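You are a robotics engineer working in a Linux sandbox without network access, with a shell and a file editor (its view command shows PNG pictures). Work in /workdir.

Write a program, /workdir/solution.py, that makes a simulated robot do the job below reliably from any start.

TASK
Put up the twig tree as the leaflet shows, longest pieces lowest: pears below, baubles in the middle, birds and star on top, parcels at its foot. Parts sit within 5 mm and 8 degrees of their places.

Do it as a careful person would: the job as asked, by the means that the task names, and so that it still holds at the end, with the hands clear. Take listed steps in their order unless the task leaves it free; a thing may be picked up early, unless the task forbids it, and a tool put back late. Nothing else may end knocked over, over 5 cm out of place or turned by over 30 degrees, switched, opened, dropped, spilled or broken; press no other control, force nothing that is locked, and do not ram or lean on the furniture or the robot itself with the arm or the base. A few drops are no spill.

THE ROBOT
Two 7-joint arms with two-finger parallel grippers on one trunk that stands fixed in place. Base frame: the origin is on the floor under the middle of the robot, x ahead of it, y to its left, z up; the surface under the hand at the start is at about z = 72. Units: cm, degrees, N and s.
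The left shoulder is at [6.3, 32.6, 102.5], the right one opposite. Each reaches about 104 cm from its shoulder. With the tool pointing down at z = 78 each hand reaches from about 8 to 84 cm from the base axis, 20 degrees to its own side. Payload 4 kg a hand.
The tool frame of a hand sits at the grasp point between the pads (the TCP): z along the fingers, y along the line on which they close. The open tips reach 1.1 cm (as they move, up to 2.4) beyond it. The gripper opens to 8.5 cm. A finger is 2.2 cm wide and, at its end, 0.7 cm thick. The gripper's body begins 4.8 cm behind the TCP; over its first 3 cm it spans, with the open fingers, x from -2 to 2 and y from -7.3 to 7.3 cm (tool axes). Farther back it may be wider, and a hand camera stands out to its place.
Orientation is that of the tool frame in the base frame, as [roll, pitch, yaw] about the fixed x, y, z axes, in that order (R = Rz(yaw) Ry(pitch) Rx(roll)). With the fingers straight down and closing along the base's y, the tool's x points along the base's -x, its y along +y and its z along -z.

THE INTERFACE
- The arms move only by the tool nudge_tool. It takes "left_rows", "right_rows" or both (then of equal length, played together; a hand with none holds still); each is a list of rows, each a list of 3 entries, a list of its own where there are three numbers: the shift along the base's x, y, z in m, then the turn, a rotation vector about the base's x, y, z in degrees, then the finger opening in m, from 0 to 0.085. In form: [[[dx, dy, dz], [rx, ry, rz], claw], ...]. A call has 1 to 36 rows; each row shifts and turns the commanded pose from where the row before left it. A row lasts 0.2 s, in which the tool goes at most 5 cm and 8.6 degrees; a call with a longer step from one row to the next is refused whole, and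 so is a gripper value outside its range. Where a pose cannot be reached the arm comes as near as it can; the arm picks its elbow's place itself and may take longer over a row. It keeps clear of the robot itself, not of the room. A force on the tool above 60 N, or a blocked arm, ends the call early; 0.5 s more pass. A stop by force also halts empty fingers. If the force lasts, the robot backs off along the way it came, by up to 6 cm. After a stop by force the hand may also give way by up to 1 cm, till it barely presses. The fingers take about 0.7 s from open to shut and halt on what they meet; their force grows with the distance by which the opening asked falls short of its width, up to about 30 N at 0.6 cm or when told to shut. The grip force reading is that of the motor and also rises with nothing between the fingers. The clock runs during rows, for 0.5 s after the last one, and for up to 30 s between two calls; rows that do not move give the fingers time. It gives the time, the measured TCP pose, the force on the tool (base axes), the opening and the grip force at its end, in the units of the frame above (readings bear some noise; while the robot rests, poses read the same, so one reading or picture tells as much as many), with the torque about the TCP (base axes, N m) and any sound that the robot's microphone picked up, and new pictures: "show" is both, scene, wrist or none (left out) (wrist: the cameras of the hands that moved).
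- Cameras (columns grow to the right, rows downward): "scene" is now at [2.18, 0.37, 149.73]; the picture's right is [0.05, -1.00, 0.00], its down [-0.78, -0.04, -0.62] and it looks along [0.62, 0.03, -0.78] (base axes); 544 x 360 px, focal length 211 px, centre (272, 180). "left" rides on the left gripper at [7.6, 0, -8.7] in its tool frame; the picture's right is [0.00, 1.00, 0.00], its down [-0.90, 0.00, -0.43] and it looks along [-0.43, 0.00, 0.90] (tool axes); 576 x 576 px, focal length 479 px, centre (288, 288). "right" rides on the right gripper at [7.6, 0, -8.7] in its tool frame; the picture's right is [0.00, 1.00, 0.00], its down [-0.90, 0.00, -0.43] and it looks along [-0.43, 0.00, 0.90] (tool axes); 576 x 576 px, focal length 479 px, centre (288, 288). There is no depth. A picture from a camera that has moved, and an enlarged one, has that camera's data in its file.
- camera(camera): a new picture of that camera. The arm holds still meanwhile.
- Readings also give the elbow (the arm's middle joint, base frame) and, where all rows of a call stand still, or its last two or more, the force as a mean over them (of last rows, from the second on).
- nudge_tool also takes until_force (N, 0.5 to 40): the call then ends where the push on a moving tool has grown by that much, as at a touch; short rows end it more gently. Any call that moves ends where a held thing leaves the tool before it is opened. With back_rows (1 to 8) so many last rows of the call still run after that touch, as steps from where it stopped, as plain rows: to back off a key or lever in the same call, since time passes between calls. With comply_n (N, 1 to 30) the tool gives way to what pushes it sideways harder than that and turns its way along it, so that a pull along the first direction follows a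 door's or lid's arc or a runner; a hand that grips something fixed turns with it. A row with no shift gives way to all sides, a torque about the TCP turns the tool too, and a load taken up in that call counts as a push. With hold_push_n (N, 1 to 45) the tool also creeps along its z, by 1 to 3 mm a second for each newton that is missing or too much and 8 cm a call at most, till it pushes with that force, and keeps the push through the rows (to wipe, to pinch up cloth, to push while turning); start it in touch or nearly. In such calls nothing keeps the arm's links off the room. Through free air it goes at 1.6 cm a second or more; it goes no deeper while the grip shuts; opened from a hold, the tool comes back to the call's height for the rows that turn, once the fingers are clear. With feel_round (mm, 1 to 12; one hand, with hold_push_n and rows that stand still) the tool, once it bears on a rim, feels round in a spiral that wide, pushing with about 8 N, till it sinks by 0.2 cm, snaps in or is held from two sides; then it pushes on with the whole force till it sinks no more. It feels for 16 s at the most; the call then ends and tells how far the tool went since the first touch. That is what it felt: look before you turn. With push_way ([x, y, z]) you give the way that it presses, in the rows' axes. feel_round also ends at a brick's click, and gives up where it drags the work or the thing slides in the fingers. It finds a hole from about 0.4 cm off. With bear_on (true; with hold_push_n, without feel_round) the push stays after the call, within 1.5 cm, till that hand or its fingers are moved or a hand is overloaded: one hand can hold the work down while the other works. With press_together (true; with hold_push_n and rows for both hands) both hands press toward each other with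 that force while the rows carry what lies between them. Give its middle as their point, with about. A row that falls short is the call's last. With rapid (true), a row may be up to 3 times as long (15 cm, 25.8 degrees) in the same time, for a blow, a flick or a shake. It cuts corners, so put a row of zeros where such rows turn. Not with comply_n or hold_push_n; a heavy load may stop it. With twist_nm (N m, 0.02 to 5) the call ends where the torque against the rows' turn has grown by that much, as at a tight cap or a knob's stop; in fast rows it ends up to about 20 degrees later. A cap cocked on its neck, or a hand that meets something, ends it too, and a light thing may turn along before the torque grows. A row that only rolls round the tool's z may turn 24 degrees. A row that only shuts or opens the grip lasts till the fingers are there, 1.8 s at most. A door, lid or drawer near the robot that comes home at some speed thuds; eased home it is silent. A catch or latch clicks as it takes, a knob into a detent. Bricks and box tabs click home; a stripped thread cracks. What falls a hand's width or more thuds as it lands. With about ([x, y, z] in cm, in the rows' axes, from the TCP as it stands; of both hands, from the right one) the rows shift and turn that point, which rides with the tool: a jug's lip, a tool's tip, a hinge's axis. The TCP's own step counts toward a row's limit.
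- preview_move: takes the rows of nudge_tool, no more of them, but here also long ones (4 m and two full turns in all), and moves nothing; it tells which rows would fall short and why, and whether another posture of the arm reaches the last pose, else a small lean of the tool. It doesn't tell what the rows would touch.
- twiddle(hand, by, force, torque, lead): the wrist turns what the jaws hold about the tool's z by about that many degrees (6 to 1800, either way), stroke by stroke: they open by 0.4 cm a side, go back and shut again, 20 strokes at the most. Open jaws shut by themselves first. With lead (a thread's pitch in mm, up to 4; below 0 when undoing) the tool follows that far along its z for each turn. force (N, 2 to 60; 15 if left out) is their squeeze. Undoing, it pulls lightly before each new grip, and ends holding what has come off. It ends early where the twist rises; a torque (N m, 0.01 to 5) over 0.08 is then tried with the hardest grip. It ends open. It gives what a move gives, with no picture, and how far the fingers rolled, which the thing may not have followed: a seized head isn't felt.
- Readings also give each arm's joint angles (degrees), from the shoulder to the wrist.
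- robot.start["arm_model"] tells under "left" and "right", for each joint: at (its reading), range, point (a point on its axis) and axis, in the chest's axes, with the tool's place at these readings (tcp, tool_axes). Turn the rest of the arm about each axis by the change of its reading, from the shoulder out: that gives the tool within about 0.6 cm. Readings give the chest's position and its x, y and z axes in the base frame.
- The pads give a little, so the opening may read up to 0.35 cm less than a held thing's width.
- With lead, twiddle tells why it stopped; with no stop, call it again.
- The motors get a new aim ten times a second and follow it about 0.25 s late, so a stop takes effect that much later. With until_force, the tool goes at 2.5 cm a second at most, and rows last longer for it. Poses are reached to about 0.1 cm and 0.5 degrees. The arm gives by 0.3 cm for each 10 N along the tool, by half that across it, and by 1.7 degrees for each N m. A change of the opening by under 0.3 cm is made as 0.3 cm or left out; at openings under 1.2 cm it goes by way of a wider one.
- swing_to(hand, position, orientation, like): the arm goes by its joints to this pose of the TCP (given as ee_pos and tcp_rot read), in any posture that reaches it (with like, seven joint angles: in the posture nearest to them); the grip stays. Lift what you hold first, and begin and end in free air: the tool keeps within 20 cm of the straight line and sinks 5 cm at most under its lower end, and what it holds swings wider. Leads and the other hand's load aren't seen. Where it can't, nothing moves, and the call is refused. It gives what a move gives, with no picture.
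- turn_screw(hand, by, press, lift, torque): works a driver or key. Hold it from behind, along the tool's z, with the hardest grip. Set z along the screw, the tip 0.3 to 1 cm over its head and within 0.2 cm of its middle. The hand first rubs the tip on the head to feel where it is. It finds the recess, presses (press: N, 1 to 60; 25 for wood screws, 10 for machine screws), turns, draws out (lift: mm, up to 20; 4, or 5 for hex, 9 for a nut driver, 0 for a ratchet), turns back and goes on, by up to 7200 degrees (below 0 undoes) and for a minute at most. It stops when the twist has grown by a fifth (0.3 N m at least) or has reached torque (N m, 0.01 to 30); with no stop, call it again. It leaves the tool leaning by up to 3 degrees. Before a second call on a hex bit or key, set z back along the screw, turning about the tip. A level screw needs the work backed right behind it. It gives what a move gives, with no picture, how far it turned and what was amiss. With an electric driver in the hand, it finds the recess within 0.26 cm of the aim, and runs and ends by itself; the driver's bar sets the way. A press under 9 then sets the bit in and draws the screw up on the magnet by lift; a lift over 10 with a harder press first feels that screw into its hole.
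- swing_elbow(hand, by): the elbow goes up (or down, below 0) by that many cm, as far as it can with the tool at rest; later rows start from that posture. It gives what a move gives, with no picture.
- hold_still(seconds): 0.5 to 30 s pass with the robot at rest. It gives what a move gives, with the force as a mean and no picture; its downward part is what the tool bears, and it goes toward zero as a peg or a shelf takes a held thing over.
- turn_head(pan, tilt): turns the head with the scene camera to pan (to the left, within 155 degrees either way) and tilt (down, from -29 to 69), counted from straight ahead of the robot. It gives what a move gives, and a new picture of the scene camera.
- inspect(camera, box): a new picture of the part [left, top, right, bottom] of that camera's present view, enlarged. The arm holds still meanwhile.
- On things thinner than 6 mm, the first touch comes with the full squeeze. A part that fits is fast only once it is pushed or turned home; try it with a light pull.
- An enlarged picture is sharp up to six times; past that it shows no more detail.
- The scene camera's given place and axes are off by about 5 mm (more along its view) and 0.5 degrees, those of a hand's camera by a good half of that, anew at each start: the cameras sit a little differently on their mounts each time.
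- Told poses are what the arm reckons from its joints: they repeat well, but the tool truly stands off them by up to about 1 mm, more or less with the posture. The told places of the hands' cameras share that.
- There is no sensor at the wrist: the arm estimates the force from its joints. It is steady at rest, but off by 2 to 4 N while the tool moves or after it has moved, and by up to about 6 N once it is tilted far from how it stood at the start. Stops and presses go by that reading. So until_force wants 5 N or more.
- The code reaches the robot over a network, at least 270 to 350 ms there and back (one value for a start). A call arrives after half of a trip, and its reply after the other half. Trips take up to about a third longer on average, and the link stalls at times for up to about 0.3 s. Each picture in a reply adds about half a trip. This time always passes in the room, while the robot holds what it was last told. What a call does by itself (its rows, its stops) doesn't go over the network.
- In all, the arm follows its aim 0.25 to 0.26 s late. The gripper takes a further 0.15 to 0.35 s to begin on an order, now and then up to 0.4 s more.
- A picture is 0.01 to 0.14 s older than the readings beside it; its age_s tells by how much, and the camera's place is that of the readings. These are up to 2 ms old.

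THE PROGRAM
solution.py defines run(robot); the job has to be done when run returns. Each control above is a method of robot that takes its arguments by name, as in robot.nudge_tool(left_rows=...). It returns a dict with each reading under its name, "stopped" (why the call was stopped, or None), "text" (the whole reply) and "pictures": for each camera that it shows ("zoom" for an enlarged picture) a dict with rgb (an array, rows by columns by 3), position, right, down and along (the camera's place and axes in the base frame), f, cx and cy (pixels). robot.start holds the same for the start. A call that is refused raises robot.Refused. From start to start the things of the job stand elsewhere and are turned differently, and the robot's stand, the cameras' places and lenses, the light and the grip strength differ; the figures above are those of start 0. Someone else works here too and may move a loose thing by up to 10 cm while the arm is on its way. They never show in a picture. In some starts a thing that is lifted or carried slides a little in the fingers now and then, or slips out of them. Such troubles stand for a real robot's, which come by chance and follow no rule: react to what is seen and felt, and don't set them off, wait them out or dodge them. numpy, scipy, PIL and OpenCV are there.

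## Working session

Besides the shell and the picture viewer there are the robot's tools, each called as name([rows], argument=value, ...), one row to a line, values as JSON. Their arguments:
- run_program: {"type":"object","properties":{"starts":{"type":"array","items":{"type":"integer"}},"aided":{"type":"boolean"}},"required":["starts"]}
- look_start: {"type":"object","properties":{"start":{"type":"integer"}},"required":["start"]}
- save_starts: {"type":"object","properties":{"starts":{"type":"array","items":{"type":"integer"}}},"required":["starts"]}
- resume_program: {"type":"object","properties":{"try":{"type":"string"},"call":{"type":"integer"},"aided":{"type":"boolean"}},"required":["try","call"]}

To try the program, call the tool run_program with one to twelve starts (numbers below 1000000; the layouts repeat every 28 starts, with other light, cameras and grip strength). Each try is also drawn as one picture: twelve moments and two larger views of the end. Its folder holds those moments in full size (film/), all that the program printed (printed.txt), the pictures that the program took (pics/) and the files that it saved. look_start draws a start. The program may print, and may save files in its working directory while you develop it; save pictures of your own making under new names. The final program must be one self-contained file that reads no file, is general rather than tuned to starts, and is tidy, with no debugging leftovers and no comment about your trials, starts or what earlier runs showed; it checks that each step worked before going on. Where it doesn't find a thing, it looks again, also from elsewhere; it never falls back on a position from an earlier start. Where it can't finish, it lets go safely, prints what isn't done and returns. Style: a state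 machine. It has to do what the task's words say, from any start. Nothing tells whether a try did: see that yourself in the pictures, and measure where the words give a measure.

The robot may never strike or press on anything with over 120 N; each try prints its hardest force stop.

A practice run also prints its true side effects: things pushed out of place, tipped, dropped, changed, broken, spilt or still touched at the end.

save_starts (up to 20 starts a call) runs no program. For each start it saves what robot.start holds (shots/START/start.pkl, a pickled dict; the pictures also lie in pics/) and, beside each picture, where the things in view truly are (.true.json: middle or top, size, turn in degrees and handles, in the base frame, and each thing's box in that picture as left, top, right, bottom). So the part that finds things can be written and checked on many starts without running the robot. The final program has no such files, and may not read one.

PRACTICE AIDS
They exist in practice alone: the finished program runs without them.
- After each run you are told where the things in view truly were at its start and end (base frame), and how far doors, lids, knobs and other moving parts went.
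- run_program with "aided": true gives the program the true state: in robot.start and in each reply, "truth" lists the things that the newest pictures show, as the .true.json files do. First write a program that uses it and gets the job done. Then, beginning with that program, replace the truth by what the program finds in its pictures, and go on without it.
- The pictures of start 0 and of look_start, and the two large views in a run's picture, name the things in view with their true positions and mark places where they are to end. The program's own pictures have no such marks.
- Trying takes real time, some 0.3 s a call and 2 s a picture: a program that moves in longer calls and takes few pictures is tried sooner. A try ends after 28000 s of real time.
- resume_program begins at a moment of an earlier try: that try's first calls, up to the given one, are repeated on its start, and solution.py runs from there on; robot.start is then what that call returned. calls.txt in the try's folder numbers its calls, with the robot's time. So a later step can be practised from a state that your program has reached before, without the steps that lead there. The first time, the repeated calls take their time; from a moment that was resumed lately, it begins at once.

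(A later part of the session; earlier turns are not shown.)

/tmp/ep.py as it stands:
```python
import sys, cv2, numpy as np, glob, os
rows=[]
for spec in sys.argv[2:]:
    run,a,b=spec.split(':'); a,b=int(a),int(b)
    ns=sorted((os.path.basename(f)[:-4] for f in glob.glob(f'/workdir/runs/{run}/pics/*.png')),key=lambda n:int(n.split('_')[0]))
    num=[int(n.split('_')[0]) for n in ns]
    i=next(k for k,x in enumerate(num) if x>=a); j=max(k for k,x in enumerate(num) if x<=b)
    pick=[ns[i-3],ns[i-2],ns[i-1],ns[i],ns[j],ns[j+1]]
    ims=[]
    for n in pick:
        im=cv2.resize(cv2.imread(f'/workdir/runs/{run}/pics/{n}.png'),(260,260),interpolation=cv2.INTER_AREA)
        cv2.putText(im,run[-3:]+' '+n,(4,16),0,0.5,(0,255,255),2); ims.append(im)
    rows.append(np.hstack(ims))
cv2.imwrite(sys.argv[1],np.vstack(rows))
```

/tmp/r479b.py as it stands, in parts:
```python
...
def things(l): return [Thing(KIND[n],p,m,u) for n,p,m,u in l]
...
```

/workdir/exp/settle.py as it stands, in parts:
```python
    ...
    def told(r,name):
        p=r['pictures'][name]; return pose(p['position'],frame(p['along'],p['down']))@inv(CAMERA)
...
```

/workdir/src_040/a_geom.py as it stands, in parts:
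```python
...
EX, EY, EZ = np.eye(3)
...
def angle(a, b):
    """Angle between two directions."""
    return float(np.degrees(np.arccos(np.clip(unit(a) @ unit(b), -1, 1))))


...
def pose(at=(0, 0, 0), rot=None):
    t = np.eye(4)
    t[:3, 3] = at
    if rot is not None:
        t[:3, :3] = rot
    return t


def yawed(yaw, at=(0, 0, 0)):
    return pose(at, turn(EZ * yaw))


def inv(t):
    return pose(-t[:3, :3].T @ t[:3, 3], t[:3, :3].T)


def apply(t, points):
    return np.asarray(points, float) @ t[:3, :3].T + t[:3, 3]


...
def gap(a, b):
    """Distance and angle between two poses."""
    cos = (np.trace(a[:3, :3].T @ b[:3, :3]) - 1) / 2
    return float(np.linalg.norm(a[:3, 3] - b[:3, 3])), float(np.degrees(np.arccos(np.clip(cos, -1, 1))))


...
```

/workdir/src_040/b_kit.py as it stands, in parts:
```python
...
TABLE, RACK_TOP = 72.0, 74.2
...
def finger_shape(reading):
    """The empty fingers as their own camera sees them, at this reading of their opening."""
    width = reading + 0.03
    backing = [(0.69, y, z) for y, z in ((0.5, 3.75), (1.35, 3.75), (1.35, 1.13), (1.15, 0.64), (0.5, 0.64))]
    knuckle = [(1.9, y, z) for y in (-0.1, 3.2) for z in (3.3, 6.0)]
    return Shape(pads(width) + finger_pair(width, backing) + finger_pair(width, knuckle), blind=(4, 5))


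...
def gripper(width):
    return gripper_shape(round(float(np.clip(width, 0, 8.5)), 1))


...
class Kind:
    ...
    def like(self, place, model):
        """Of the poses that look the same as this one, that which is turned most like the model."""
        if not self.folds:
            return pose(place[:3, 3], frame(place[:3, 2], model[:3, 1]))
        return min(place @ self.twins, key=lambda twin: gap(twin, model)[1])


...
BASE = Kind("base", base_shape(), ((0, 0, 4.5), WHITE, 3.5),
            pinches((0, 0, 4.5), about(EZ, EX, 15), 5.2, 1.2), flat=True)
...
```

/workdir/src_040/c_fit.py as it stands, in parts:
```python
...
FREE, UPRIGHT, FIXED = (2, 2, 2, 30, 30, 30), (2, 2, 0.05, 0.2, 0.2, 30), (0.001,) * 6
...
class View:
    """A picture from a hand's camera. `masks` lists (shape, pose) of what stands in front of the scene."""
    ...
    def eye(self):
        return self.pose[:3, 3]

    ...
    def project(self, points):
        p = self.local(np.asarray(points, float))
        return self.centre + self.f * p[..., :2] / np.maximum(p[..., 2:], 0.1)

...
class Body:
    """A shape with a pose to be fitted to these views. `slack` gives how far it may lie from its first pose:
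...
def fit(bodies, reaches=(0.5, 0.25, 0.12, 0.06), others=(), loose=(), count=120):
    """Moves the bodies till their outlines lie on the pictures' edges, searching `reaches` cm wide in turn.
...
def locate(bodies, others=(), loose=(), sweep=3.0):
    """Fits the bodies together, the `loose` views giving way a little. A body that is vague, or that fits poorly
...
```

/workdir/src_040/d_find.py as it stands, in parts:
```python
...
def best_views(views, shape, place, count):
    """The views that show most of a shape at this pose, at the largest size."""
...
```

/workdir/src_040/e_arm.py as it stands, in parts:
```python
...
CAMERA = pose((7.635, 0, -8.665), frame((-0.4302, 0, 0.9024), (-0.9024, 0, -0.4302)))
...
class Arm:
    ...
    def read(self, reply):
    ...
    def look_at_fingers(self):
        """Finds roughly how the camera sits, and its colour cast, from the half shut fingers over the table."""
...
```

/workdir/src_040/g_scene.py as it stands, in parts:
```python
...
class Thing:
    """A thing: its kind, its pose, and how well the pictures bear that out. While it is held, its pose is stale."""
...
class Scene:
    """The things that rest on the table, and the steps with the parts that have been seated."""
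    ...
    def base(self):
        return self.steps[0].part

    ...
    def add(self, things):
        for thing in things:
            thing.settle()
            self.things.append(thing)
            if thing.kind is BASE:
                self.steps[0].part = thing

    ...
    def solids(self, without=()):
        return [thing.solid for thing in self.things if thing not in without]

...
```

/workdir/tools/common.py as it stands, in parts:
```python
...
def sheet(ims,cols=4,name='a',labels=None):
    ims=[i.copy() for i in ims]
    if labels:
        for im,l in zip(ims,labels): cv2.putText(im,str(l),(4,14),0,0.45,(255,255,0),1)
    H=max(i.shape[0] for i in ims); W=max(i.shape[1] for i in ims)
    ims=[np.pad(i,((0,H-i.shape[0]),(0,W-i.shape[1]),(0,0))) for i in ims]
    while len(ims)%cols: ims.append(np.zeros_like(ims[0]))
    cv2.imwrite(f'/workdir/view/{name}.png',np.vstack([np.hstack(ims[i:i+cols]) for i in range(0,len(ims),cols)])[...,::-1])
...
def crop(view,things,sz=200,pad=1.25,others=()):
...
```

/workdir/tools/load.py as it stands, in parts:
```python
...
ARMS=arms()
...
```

View /tmp/e1.png

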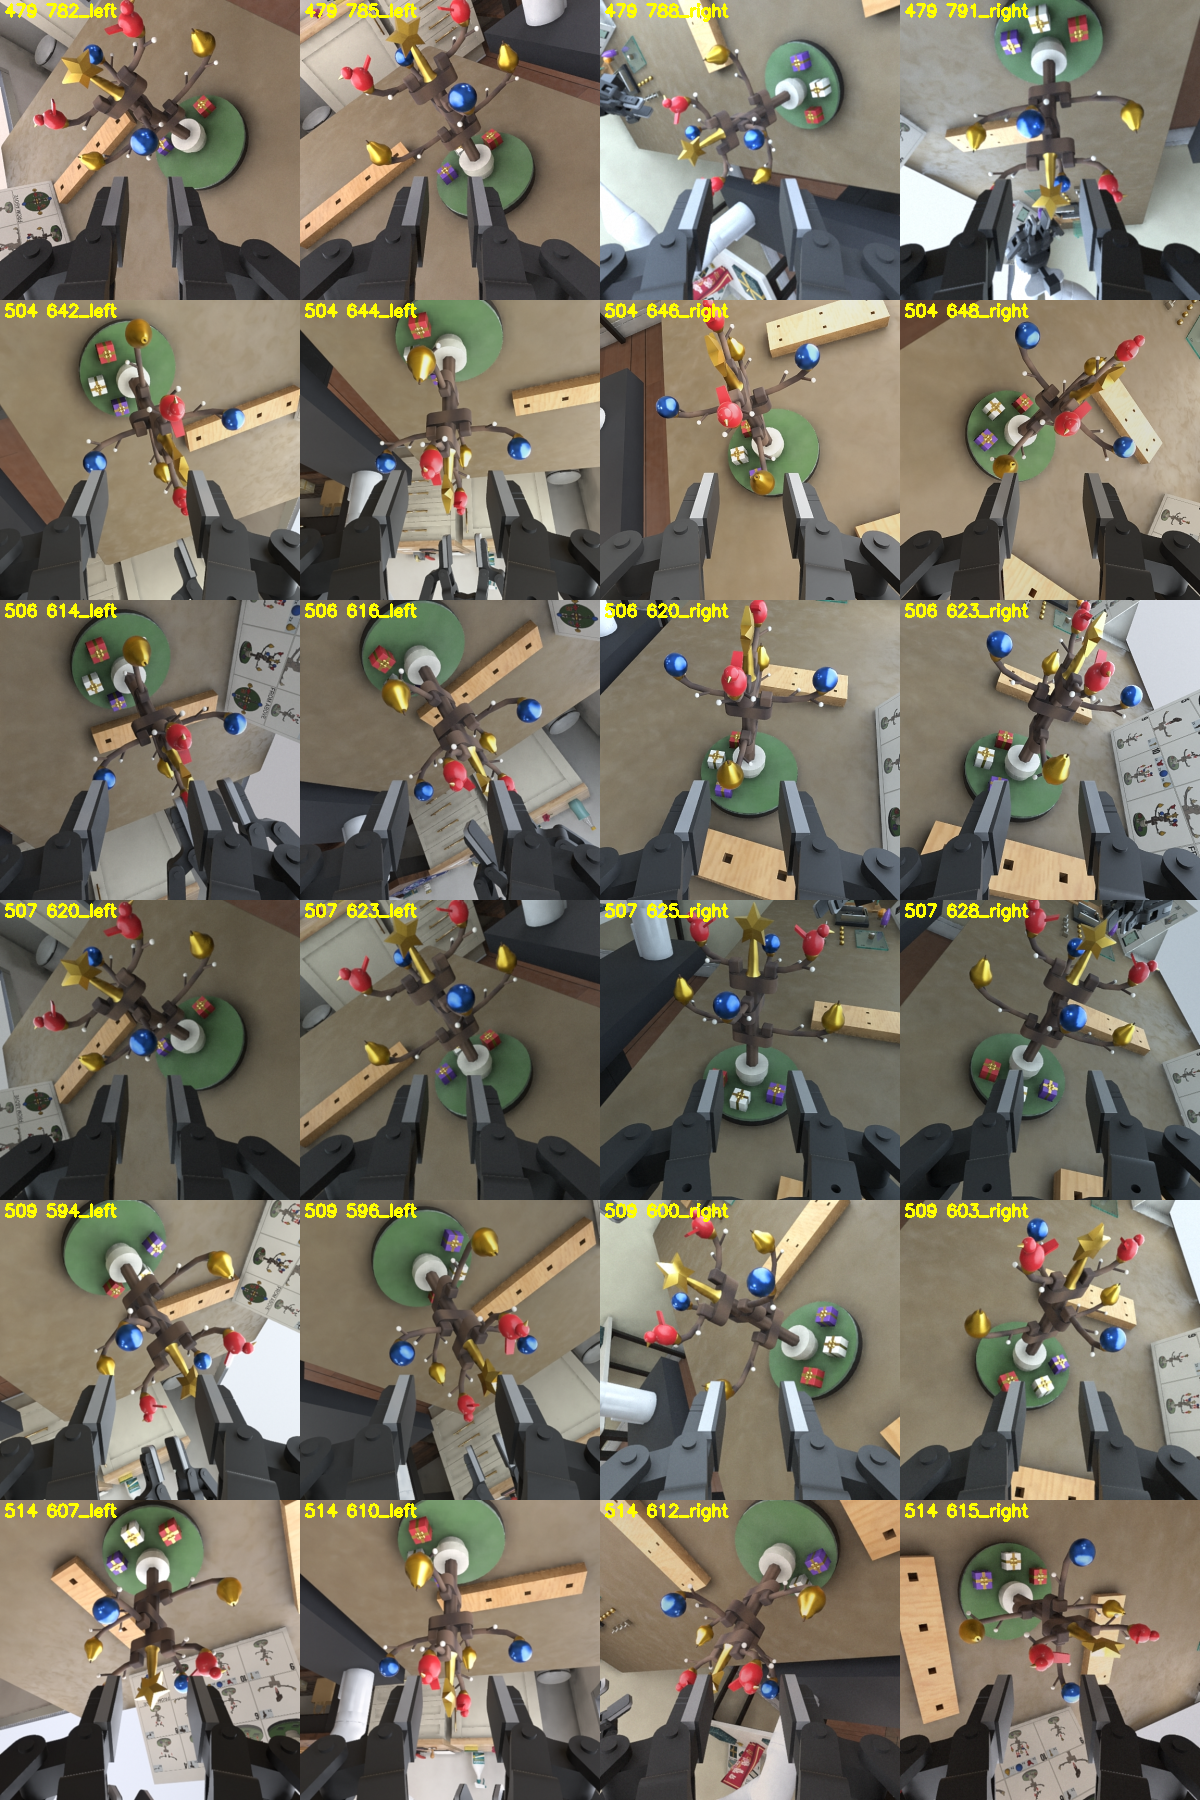

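View /tmp/e2.png

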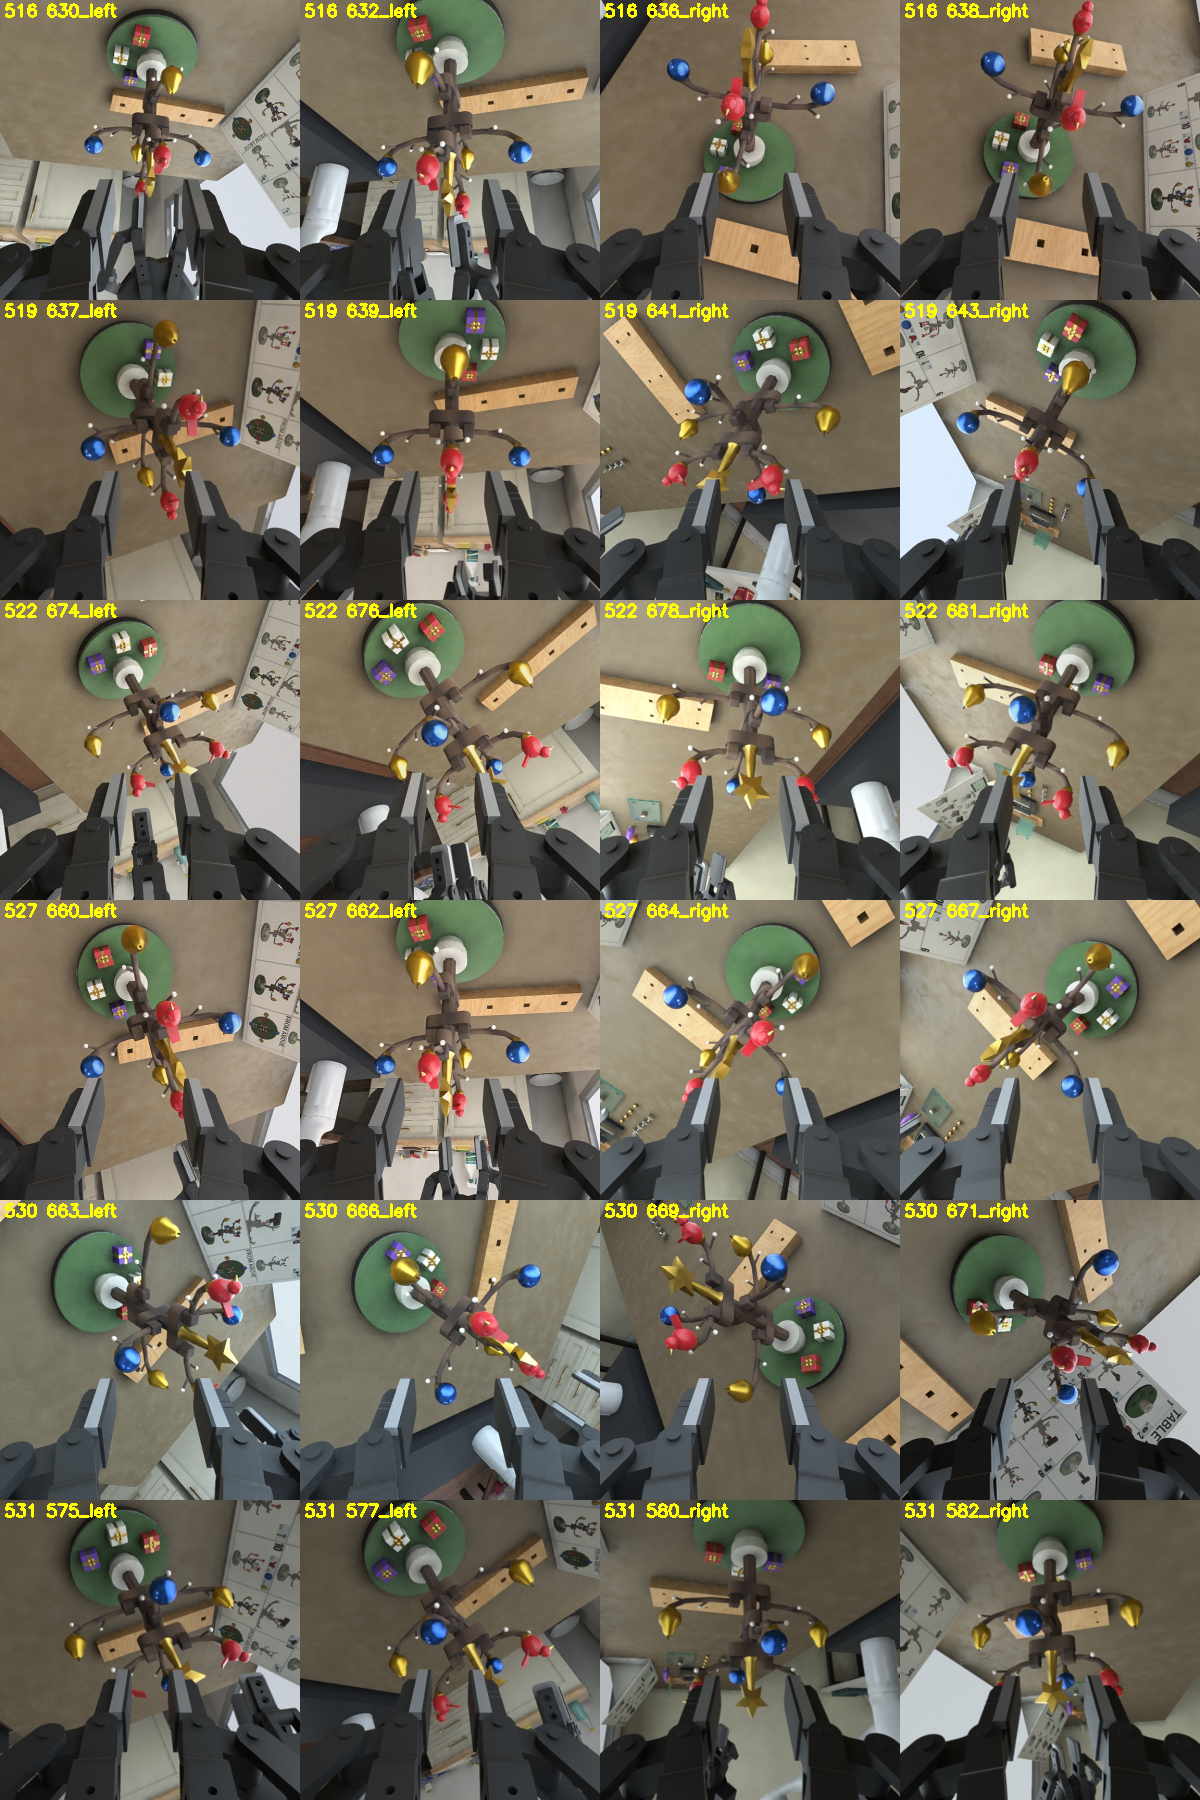

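```bash
cd /workdir; cat > tools/endfit.py <<'EOF'
"""Offsets of all parts in the last four pictures of runs without a log: run:x:y:yaw of the true base."""
exec(open('/workdir/tools/load.py').read())
from multiprocessing import Pool
def one(spec):
    run,x,y,yaw=spec.split(':'); d=f'/workdir/runs/{run}/pics'
    ns=sorted((os.path.basename(f)[:-4] for f in glob.glob(d+'/*.png')),key=lambda n:int(n.split('_')[0]))[3:]
    def mk(n,w):
        j=json.load(open(f'{d}/{n}.json')); j['rgb']=cv2.imread(f'{d}/{n}.png')[...,::-1]
        v=View(j,ARMS[n.split('_')[1]]); v.tool=v.told@inv(CAMERA); v.masks=[(gripper(w),v.tool)] if w else []; return v
    for n in ns[:2]:
        a=ARMS[n.split('_')[1]]; a.mount=np.eye(4); v=mk(n,3.0); a.picture=lambda v=v:v; a.grip=lambda w:None; a.width=3.0; a.tool=v.tool; a.look_at_fingers()
    def width(n):
        def sc(w):
            v=mk(n,0); b=Body(finger_shape(w),v.tool,[v],FIXED); fit([b],(0.1,0.05),count=200); return b.score
        return max(np.arange(2,8.6,0.1),key=sc)
    V=[mk(n,width(n)) for n in ns[-4:]]
    sc=Scene(); sc.add([Thing(BASE,yawed(float(yaw),(float(x),float(y),TABLE)),1,True)])
    ideal=[st.place for st in sc.steps]
    for st,p in zip(sc.steps[1:],ideal[1:]): st.part=Thing(st.kind,p,1,True); sc.things.append(st.part)
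    fit([Body(*t.solid,V,FIXED) for t in sc.tree],(0.8,0.4,0.2,0.1),loose=[([v],(0.5,0.5,0.5,0.7,0.7,0.7)) for v in V],count=60)
    out=[]
    for st,p in zip(sc.steps[1:],ideal[1:]):
        b=Body(st.kind.shape,p,best_views(V,st.kind.shape,p,4),(0.4,0.4,0.3,4,4,10)); locate([b],sc.solids([st.part]))
        m=pose(st.kind.shape.centre); q=st.kind.like(b.pose,p); off,ask=gap(q@m,p@m)
        if not st.kind.folds: ask=angle(q[:3,2],EZ) if st.kind.name=='pear' else 0
        out.append((st.kind.name,off*10,ask,b.score))
    w=max(out,key=lambda o:o[1]); a=max(out,key=lambda o:o[2]); s=min(out,key=lambda o:o[3])
    return f"{run} worst off {w[1]:.1f} mm ({w[0]}), worst turn {a[2]:.1f} ({a[0]}), least score {s[3]:.2f} ({s[0]}); "+' '.join(f"{o[0]} {o[1]:.1f}/{o[2]:.1f}" for o in out if o[0] in('bird','star'))
with Pool(4) as p: print('\n'.join(p.map(one,sys.argv[1:])))
EOF
python3 tools/endfit.py 041_start479:47.3:-8.0:-3 041_start504:47.1:12.7:-91 041_start506:58.3:-1.0:-85 041_start507:47.3:-8.0:-3 041_start509:55.2:3.4:37 041_start514:49.4:10.6:-88 041_start516:55.1:4.3:-89 041_start519:55.5:5.0:74 041_start522:51.5:-0.8:179 041_start527:55.4:3.7:-90 041_start530:59.2:-0.8:54 041_start531:58.3:-1.6:180
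sed -i 's/(260,260)/(210,210)/' /tmp/ep.py
python3 /tmp/ep.py /tmp/a.png 041_start479:498:516 041_start479:703:709 041_start506:486:492 041_start507:363:380 041_start507:419:425 041_start509:321:329 041_start514:329:336 041_start516:364:372
python3 /tmp/ep.py /tmp/b.png 041_start519:331:338 041_start519:509:515 041_start522:207:228 041_start527:280:286 041_start527:479:487 041_start527:536:543 041_start530:214:220 041_start530:491:497
```

```text
multiprocessing.pool.RemoteTraceback: 
"""
Traceback (most recent call last):
  File "/workdir/tools/endfit.py", line 18, in one
    ideal=[st.place for st in sc.steps]
           ^^^^^^^^
  File "/workdir/src/b_kit.py", line 352, in place
    return levelled((self.parent.part.pose if self.parent.part else self.parent.place) @ self.offset)
                                              ^^^^^^^^^^^^^^^^
AttributeError: 'NoneType' object has no attribute 'part'
"""

The above exception was the direct cause of the following exception:

Traceback (most recent call last):
  File "/workdir/tools/endfit.py", line 29, in <module>
    with Pool(4) as p: print('\n'.join(p.map(one,sys.argv[1:])))
                                       ~~~~~^^^^^^^^^^^^^^^^^^
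AttributeError: 'NoneType' object has no attribute 'part'
```

View /tmp/a.png

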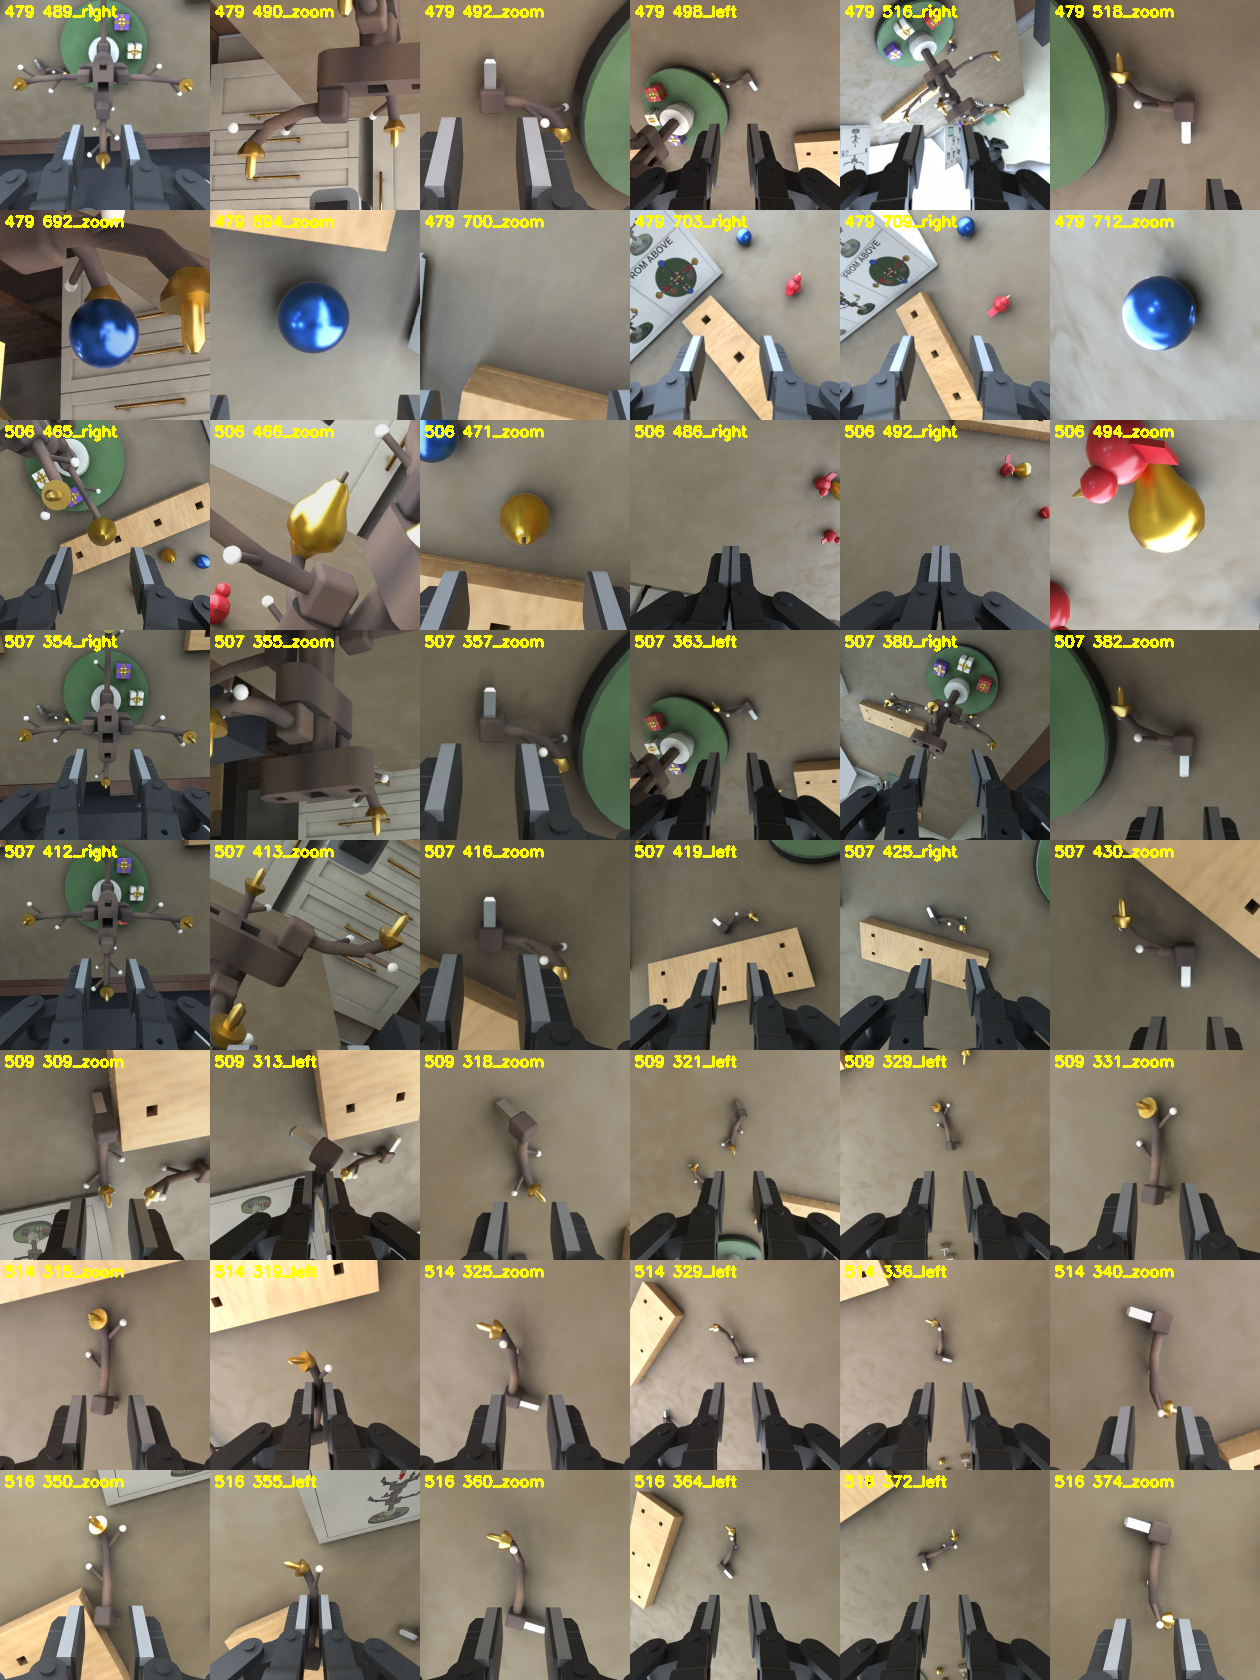

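View /tmp/b.png

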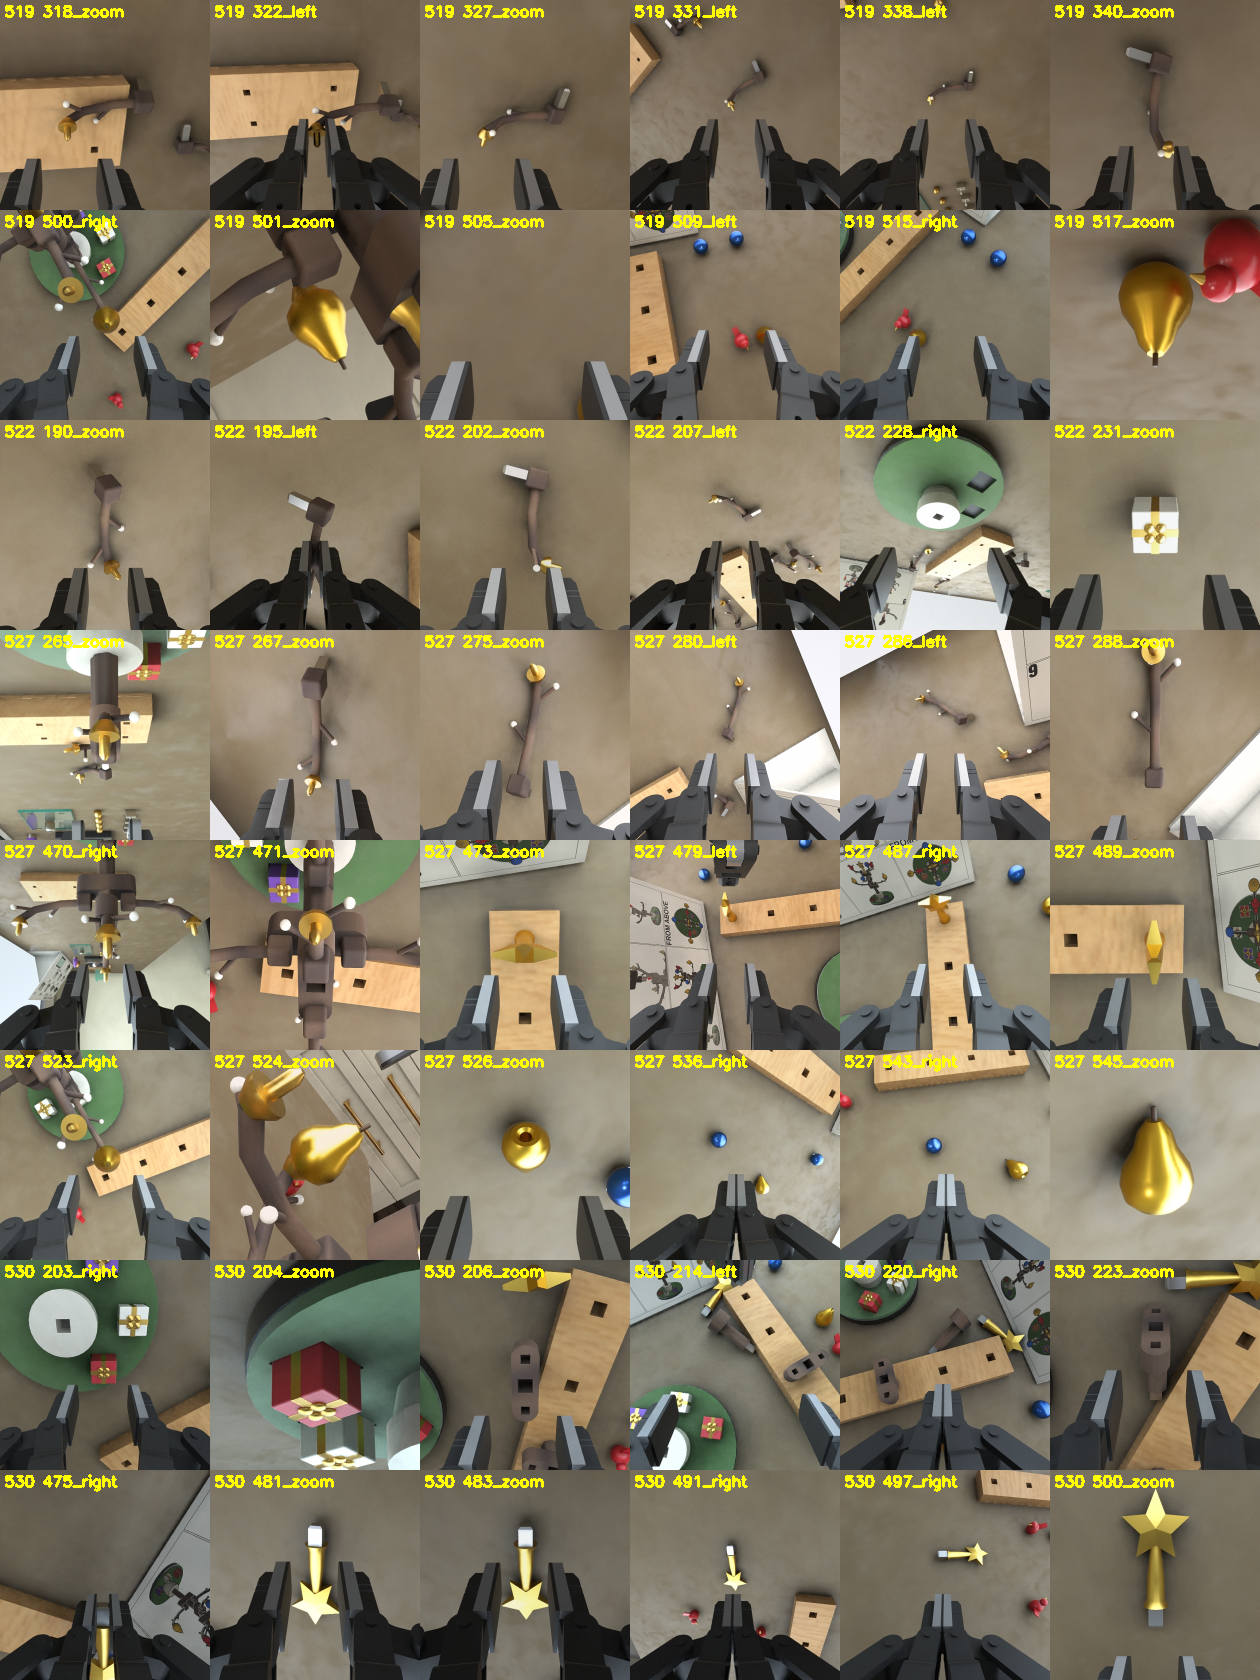

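```bash
cd /workdir; sed -i 's/ideal=\[st.place for st in sc.steps\]/ideal=[None]+[st.place for st in sc.steps[1:]]/' tools/endfit.py
python3 tools/endfit.py 041_start479:47.3:-8.0:-3 041_start504:47.1:12.7:-91 041_start506:58.3:-1.0:-85 041_start507:47.3:-8.0:-3 041_start509:55.2:3.4:37 041_start514:49.4:10.6:-88 041_start516:55.1:4.3:-89 041_start519:55.5:5.0:74 041_start522:51.5:-0.8:179 041_start527:55.4:3.7:-90 041_start530:59.2:-0.8:54 041_start531:58.3:-1.6:180 2>&1 | tail -14
cmp solution.py runs/041_start531/solution.py && echo same-as-tested; grep -n "open(\|DEV\|#D\|truth\|pickle" solution.py
```

```text
041_start479 worst off 2.4 mm (pear), worst turn 3.0 (white parcel), least score 0.60 (medium trunk piece); star 0.3/1.0 bird 1.4/1.8 bird 1.2/2.2
041_start504 worst off 1.9 mm (pear), worst turn 3.3 (pear), least score 0.62 (short trunk piece); star 0.5/0.2 bird 0.6/1.2 bird 0.7/1.5
041_start506 worst off 1.6 mm (bauble), worst turn 1.7 (bird), least score 0.62 (short trunk piece); star 0.5/0.7 bird 0.2/1.7 bird 0.5/1.7
041_start507 worst off 2.1 mm (pear), worst turn 2.4 (bird), least score 0.60 (medium trunk piece); star 0.2/0.2 bird 1.6/2.4 bird 1.2/1.6
041_start509 worst off 1.8 mm (pear), worst turn 1.8 (pear), least score 0.69 (medium trunk piece); star 0.4/0.6 bird 1.3/1.5 bird 0.9/1.6
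041_start514 worst off 1.6 mm (pear), worst turn 3.9 (bird), least score 0.65 (short trunk piece); star 0.4/0.2 bird 0.6/3.9 bird 0.7/1.8
041_start516 worst off 1.7 mm (bird), worst turn 4.2 (pear), least score 0.63 (short trunk piece); star 0.7/0.2 bird 1.5/0.8 bird 1.7/0.9
041_start519 worst off 2.1 mm (pear), worst turn 2.5 (pear), least score 0.63 (short trunk piece); star 0.5/0.5 bird 0.3/1.5 bird 0.8/0.7
041_start522 worst off 2.0 mm (pear), worst turn 7.3 (bird), least score 0.67 (medium trunk piece); star 0.5/0.4 bird 1.2/7.3 bird 1.1/2.0
041_start527 worst off 1.5 mm (pear), worst turn 2.9 (pear), least score 0.66 (short trunk piece); star 0.6/0.2 bird 0.9/1.6 bird 0.3/1.6
041_start530 worst off 1.9 mm (pear), worst turn 1.6 (bird), least score 0.66 (medium trunk piece); star 0.4/0.1 bird 0.8/1.4 bird 0.3/1.6
041_start531 worst off 3.9 mm (bird), worst turn 3.2 (bird), least score 0.63 (medium trunk piece); star 0.4/2.1 bird 2.0/2.5 bird 3.9/3.2
same-as-tested
```

```bash
cd /workdir; python3 - <<'EOF'
src=open('/workdir/tools/endfit.py').read()
head=src.split("    out=[]")[0]
body='''    ims=[]; txt=[]
    late=ns[-22:-4]
    for i,n in enumerate(late):
        if not n.endswith('zoom') and late[i+1:i+2] and late[i+1].endswith('zoom'):
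            hand=n.split('_')[1]; w=width(n)
            if w<2.6: continue
            v1=mk(n,w); j=json.load(open(f'{d}/{late[i+1]}.json')); j['rgb']=cv2.imread(f'{d}/{late[i+1]}.png')[...,::-1]
            v2=View(j,ARMS[hand].other); v2.masks=[(gripper(w),v1.tool)]
            birds=[(st,p) for st,p in zip(sc.steps[1:],ideal[1:]) if st.kind.name=='bird']
            st,p=min(birds,key=lambda b:np.linalg.norm(v2.project(apply(b[1],b[0].kind.shape.centre))-288))
            if np.linalg.norm(v1.tool[:3,3]-p[:3,3])>8 or np.linalg.norm(v1.tool[:3,3]-p[:3,3])<3.5: continue
            bodies=[Body(st.kind.shape,p,[v1,v2],(0.4,0.4,0.3,5,5,10),pivot=(0,0,0)),Body(*st.parent.part.solid,[v1,v2],(0.3,0.3,0.2,0.5,0.5,0.5))]
            locate(bodies,sc.solids([st.part,st.parent.part]),[v2])
            want=bodies[1].pose@st.offset; m=pose(st.kind.shape.centre); off,ask=gap(bodies[0].pose@m,want@m)
            txt.append(f"{run} {n} bird#{birds.index((st,p)) if False else [b[0] for b in birds].index(st)} off {off*10:.1f} mm turn {ask:.1f} score {bodies[0].score:.2f}/{bodies[1].score:.2f}")
            ims+=[crop(v,[(st.kind.shape,want)],300,1.1) for v in (v1,v2)]
    return txt,ims
R=[one(s) for s in ('041_start522:51.5:-0.8:179','041_start531:58.3:-1.6:180')]
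print('\\n'.join(t for r in R for t in r[0])); sheet([i for r in R for i in r[1]],4,'a')
'''
exec(head+body)
EOF
```

```text
041_start522 647_right bird#0 off 0.5 mm turn 0.6 score 0.86/0.71
041_start522 670_right bird#1 off 0.4 mm turn 1.1 score 0.91/0.80
041_start531 549_right bird#1 off 1.0 mm turn 1.1 score 0.95/0.68
041_start531 572_right bird#0 off 0.7 mm turn 0.3 score 0.87/0.69
```

View /workdir/view/a.png

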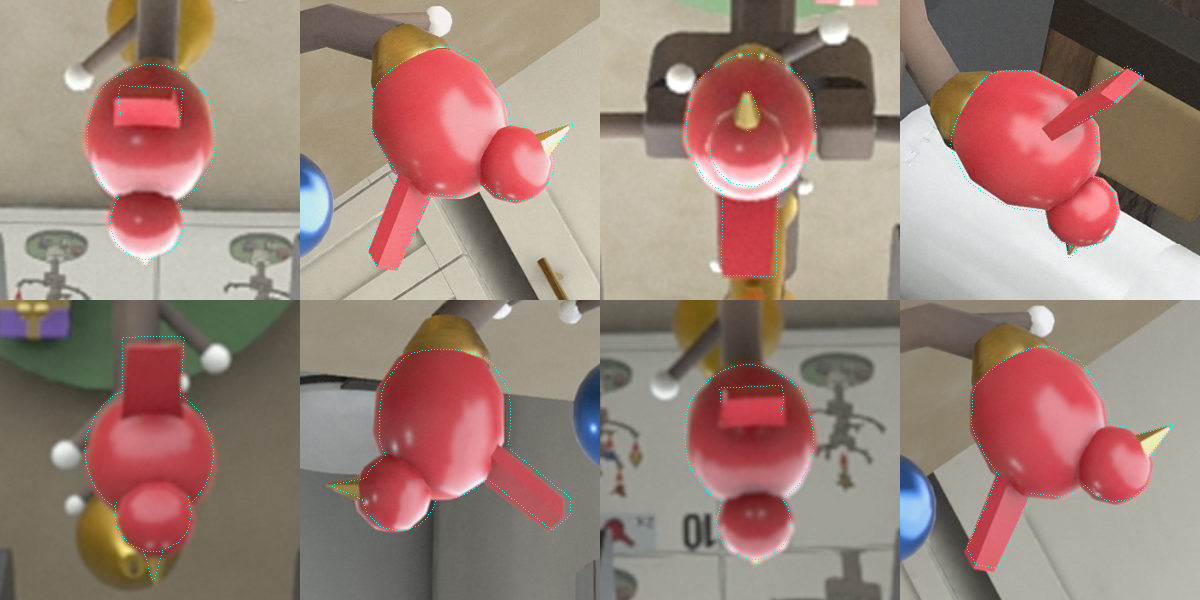

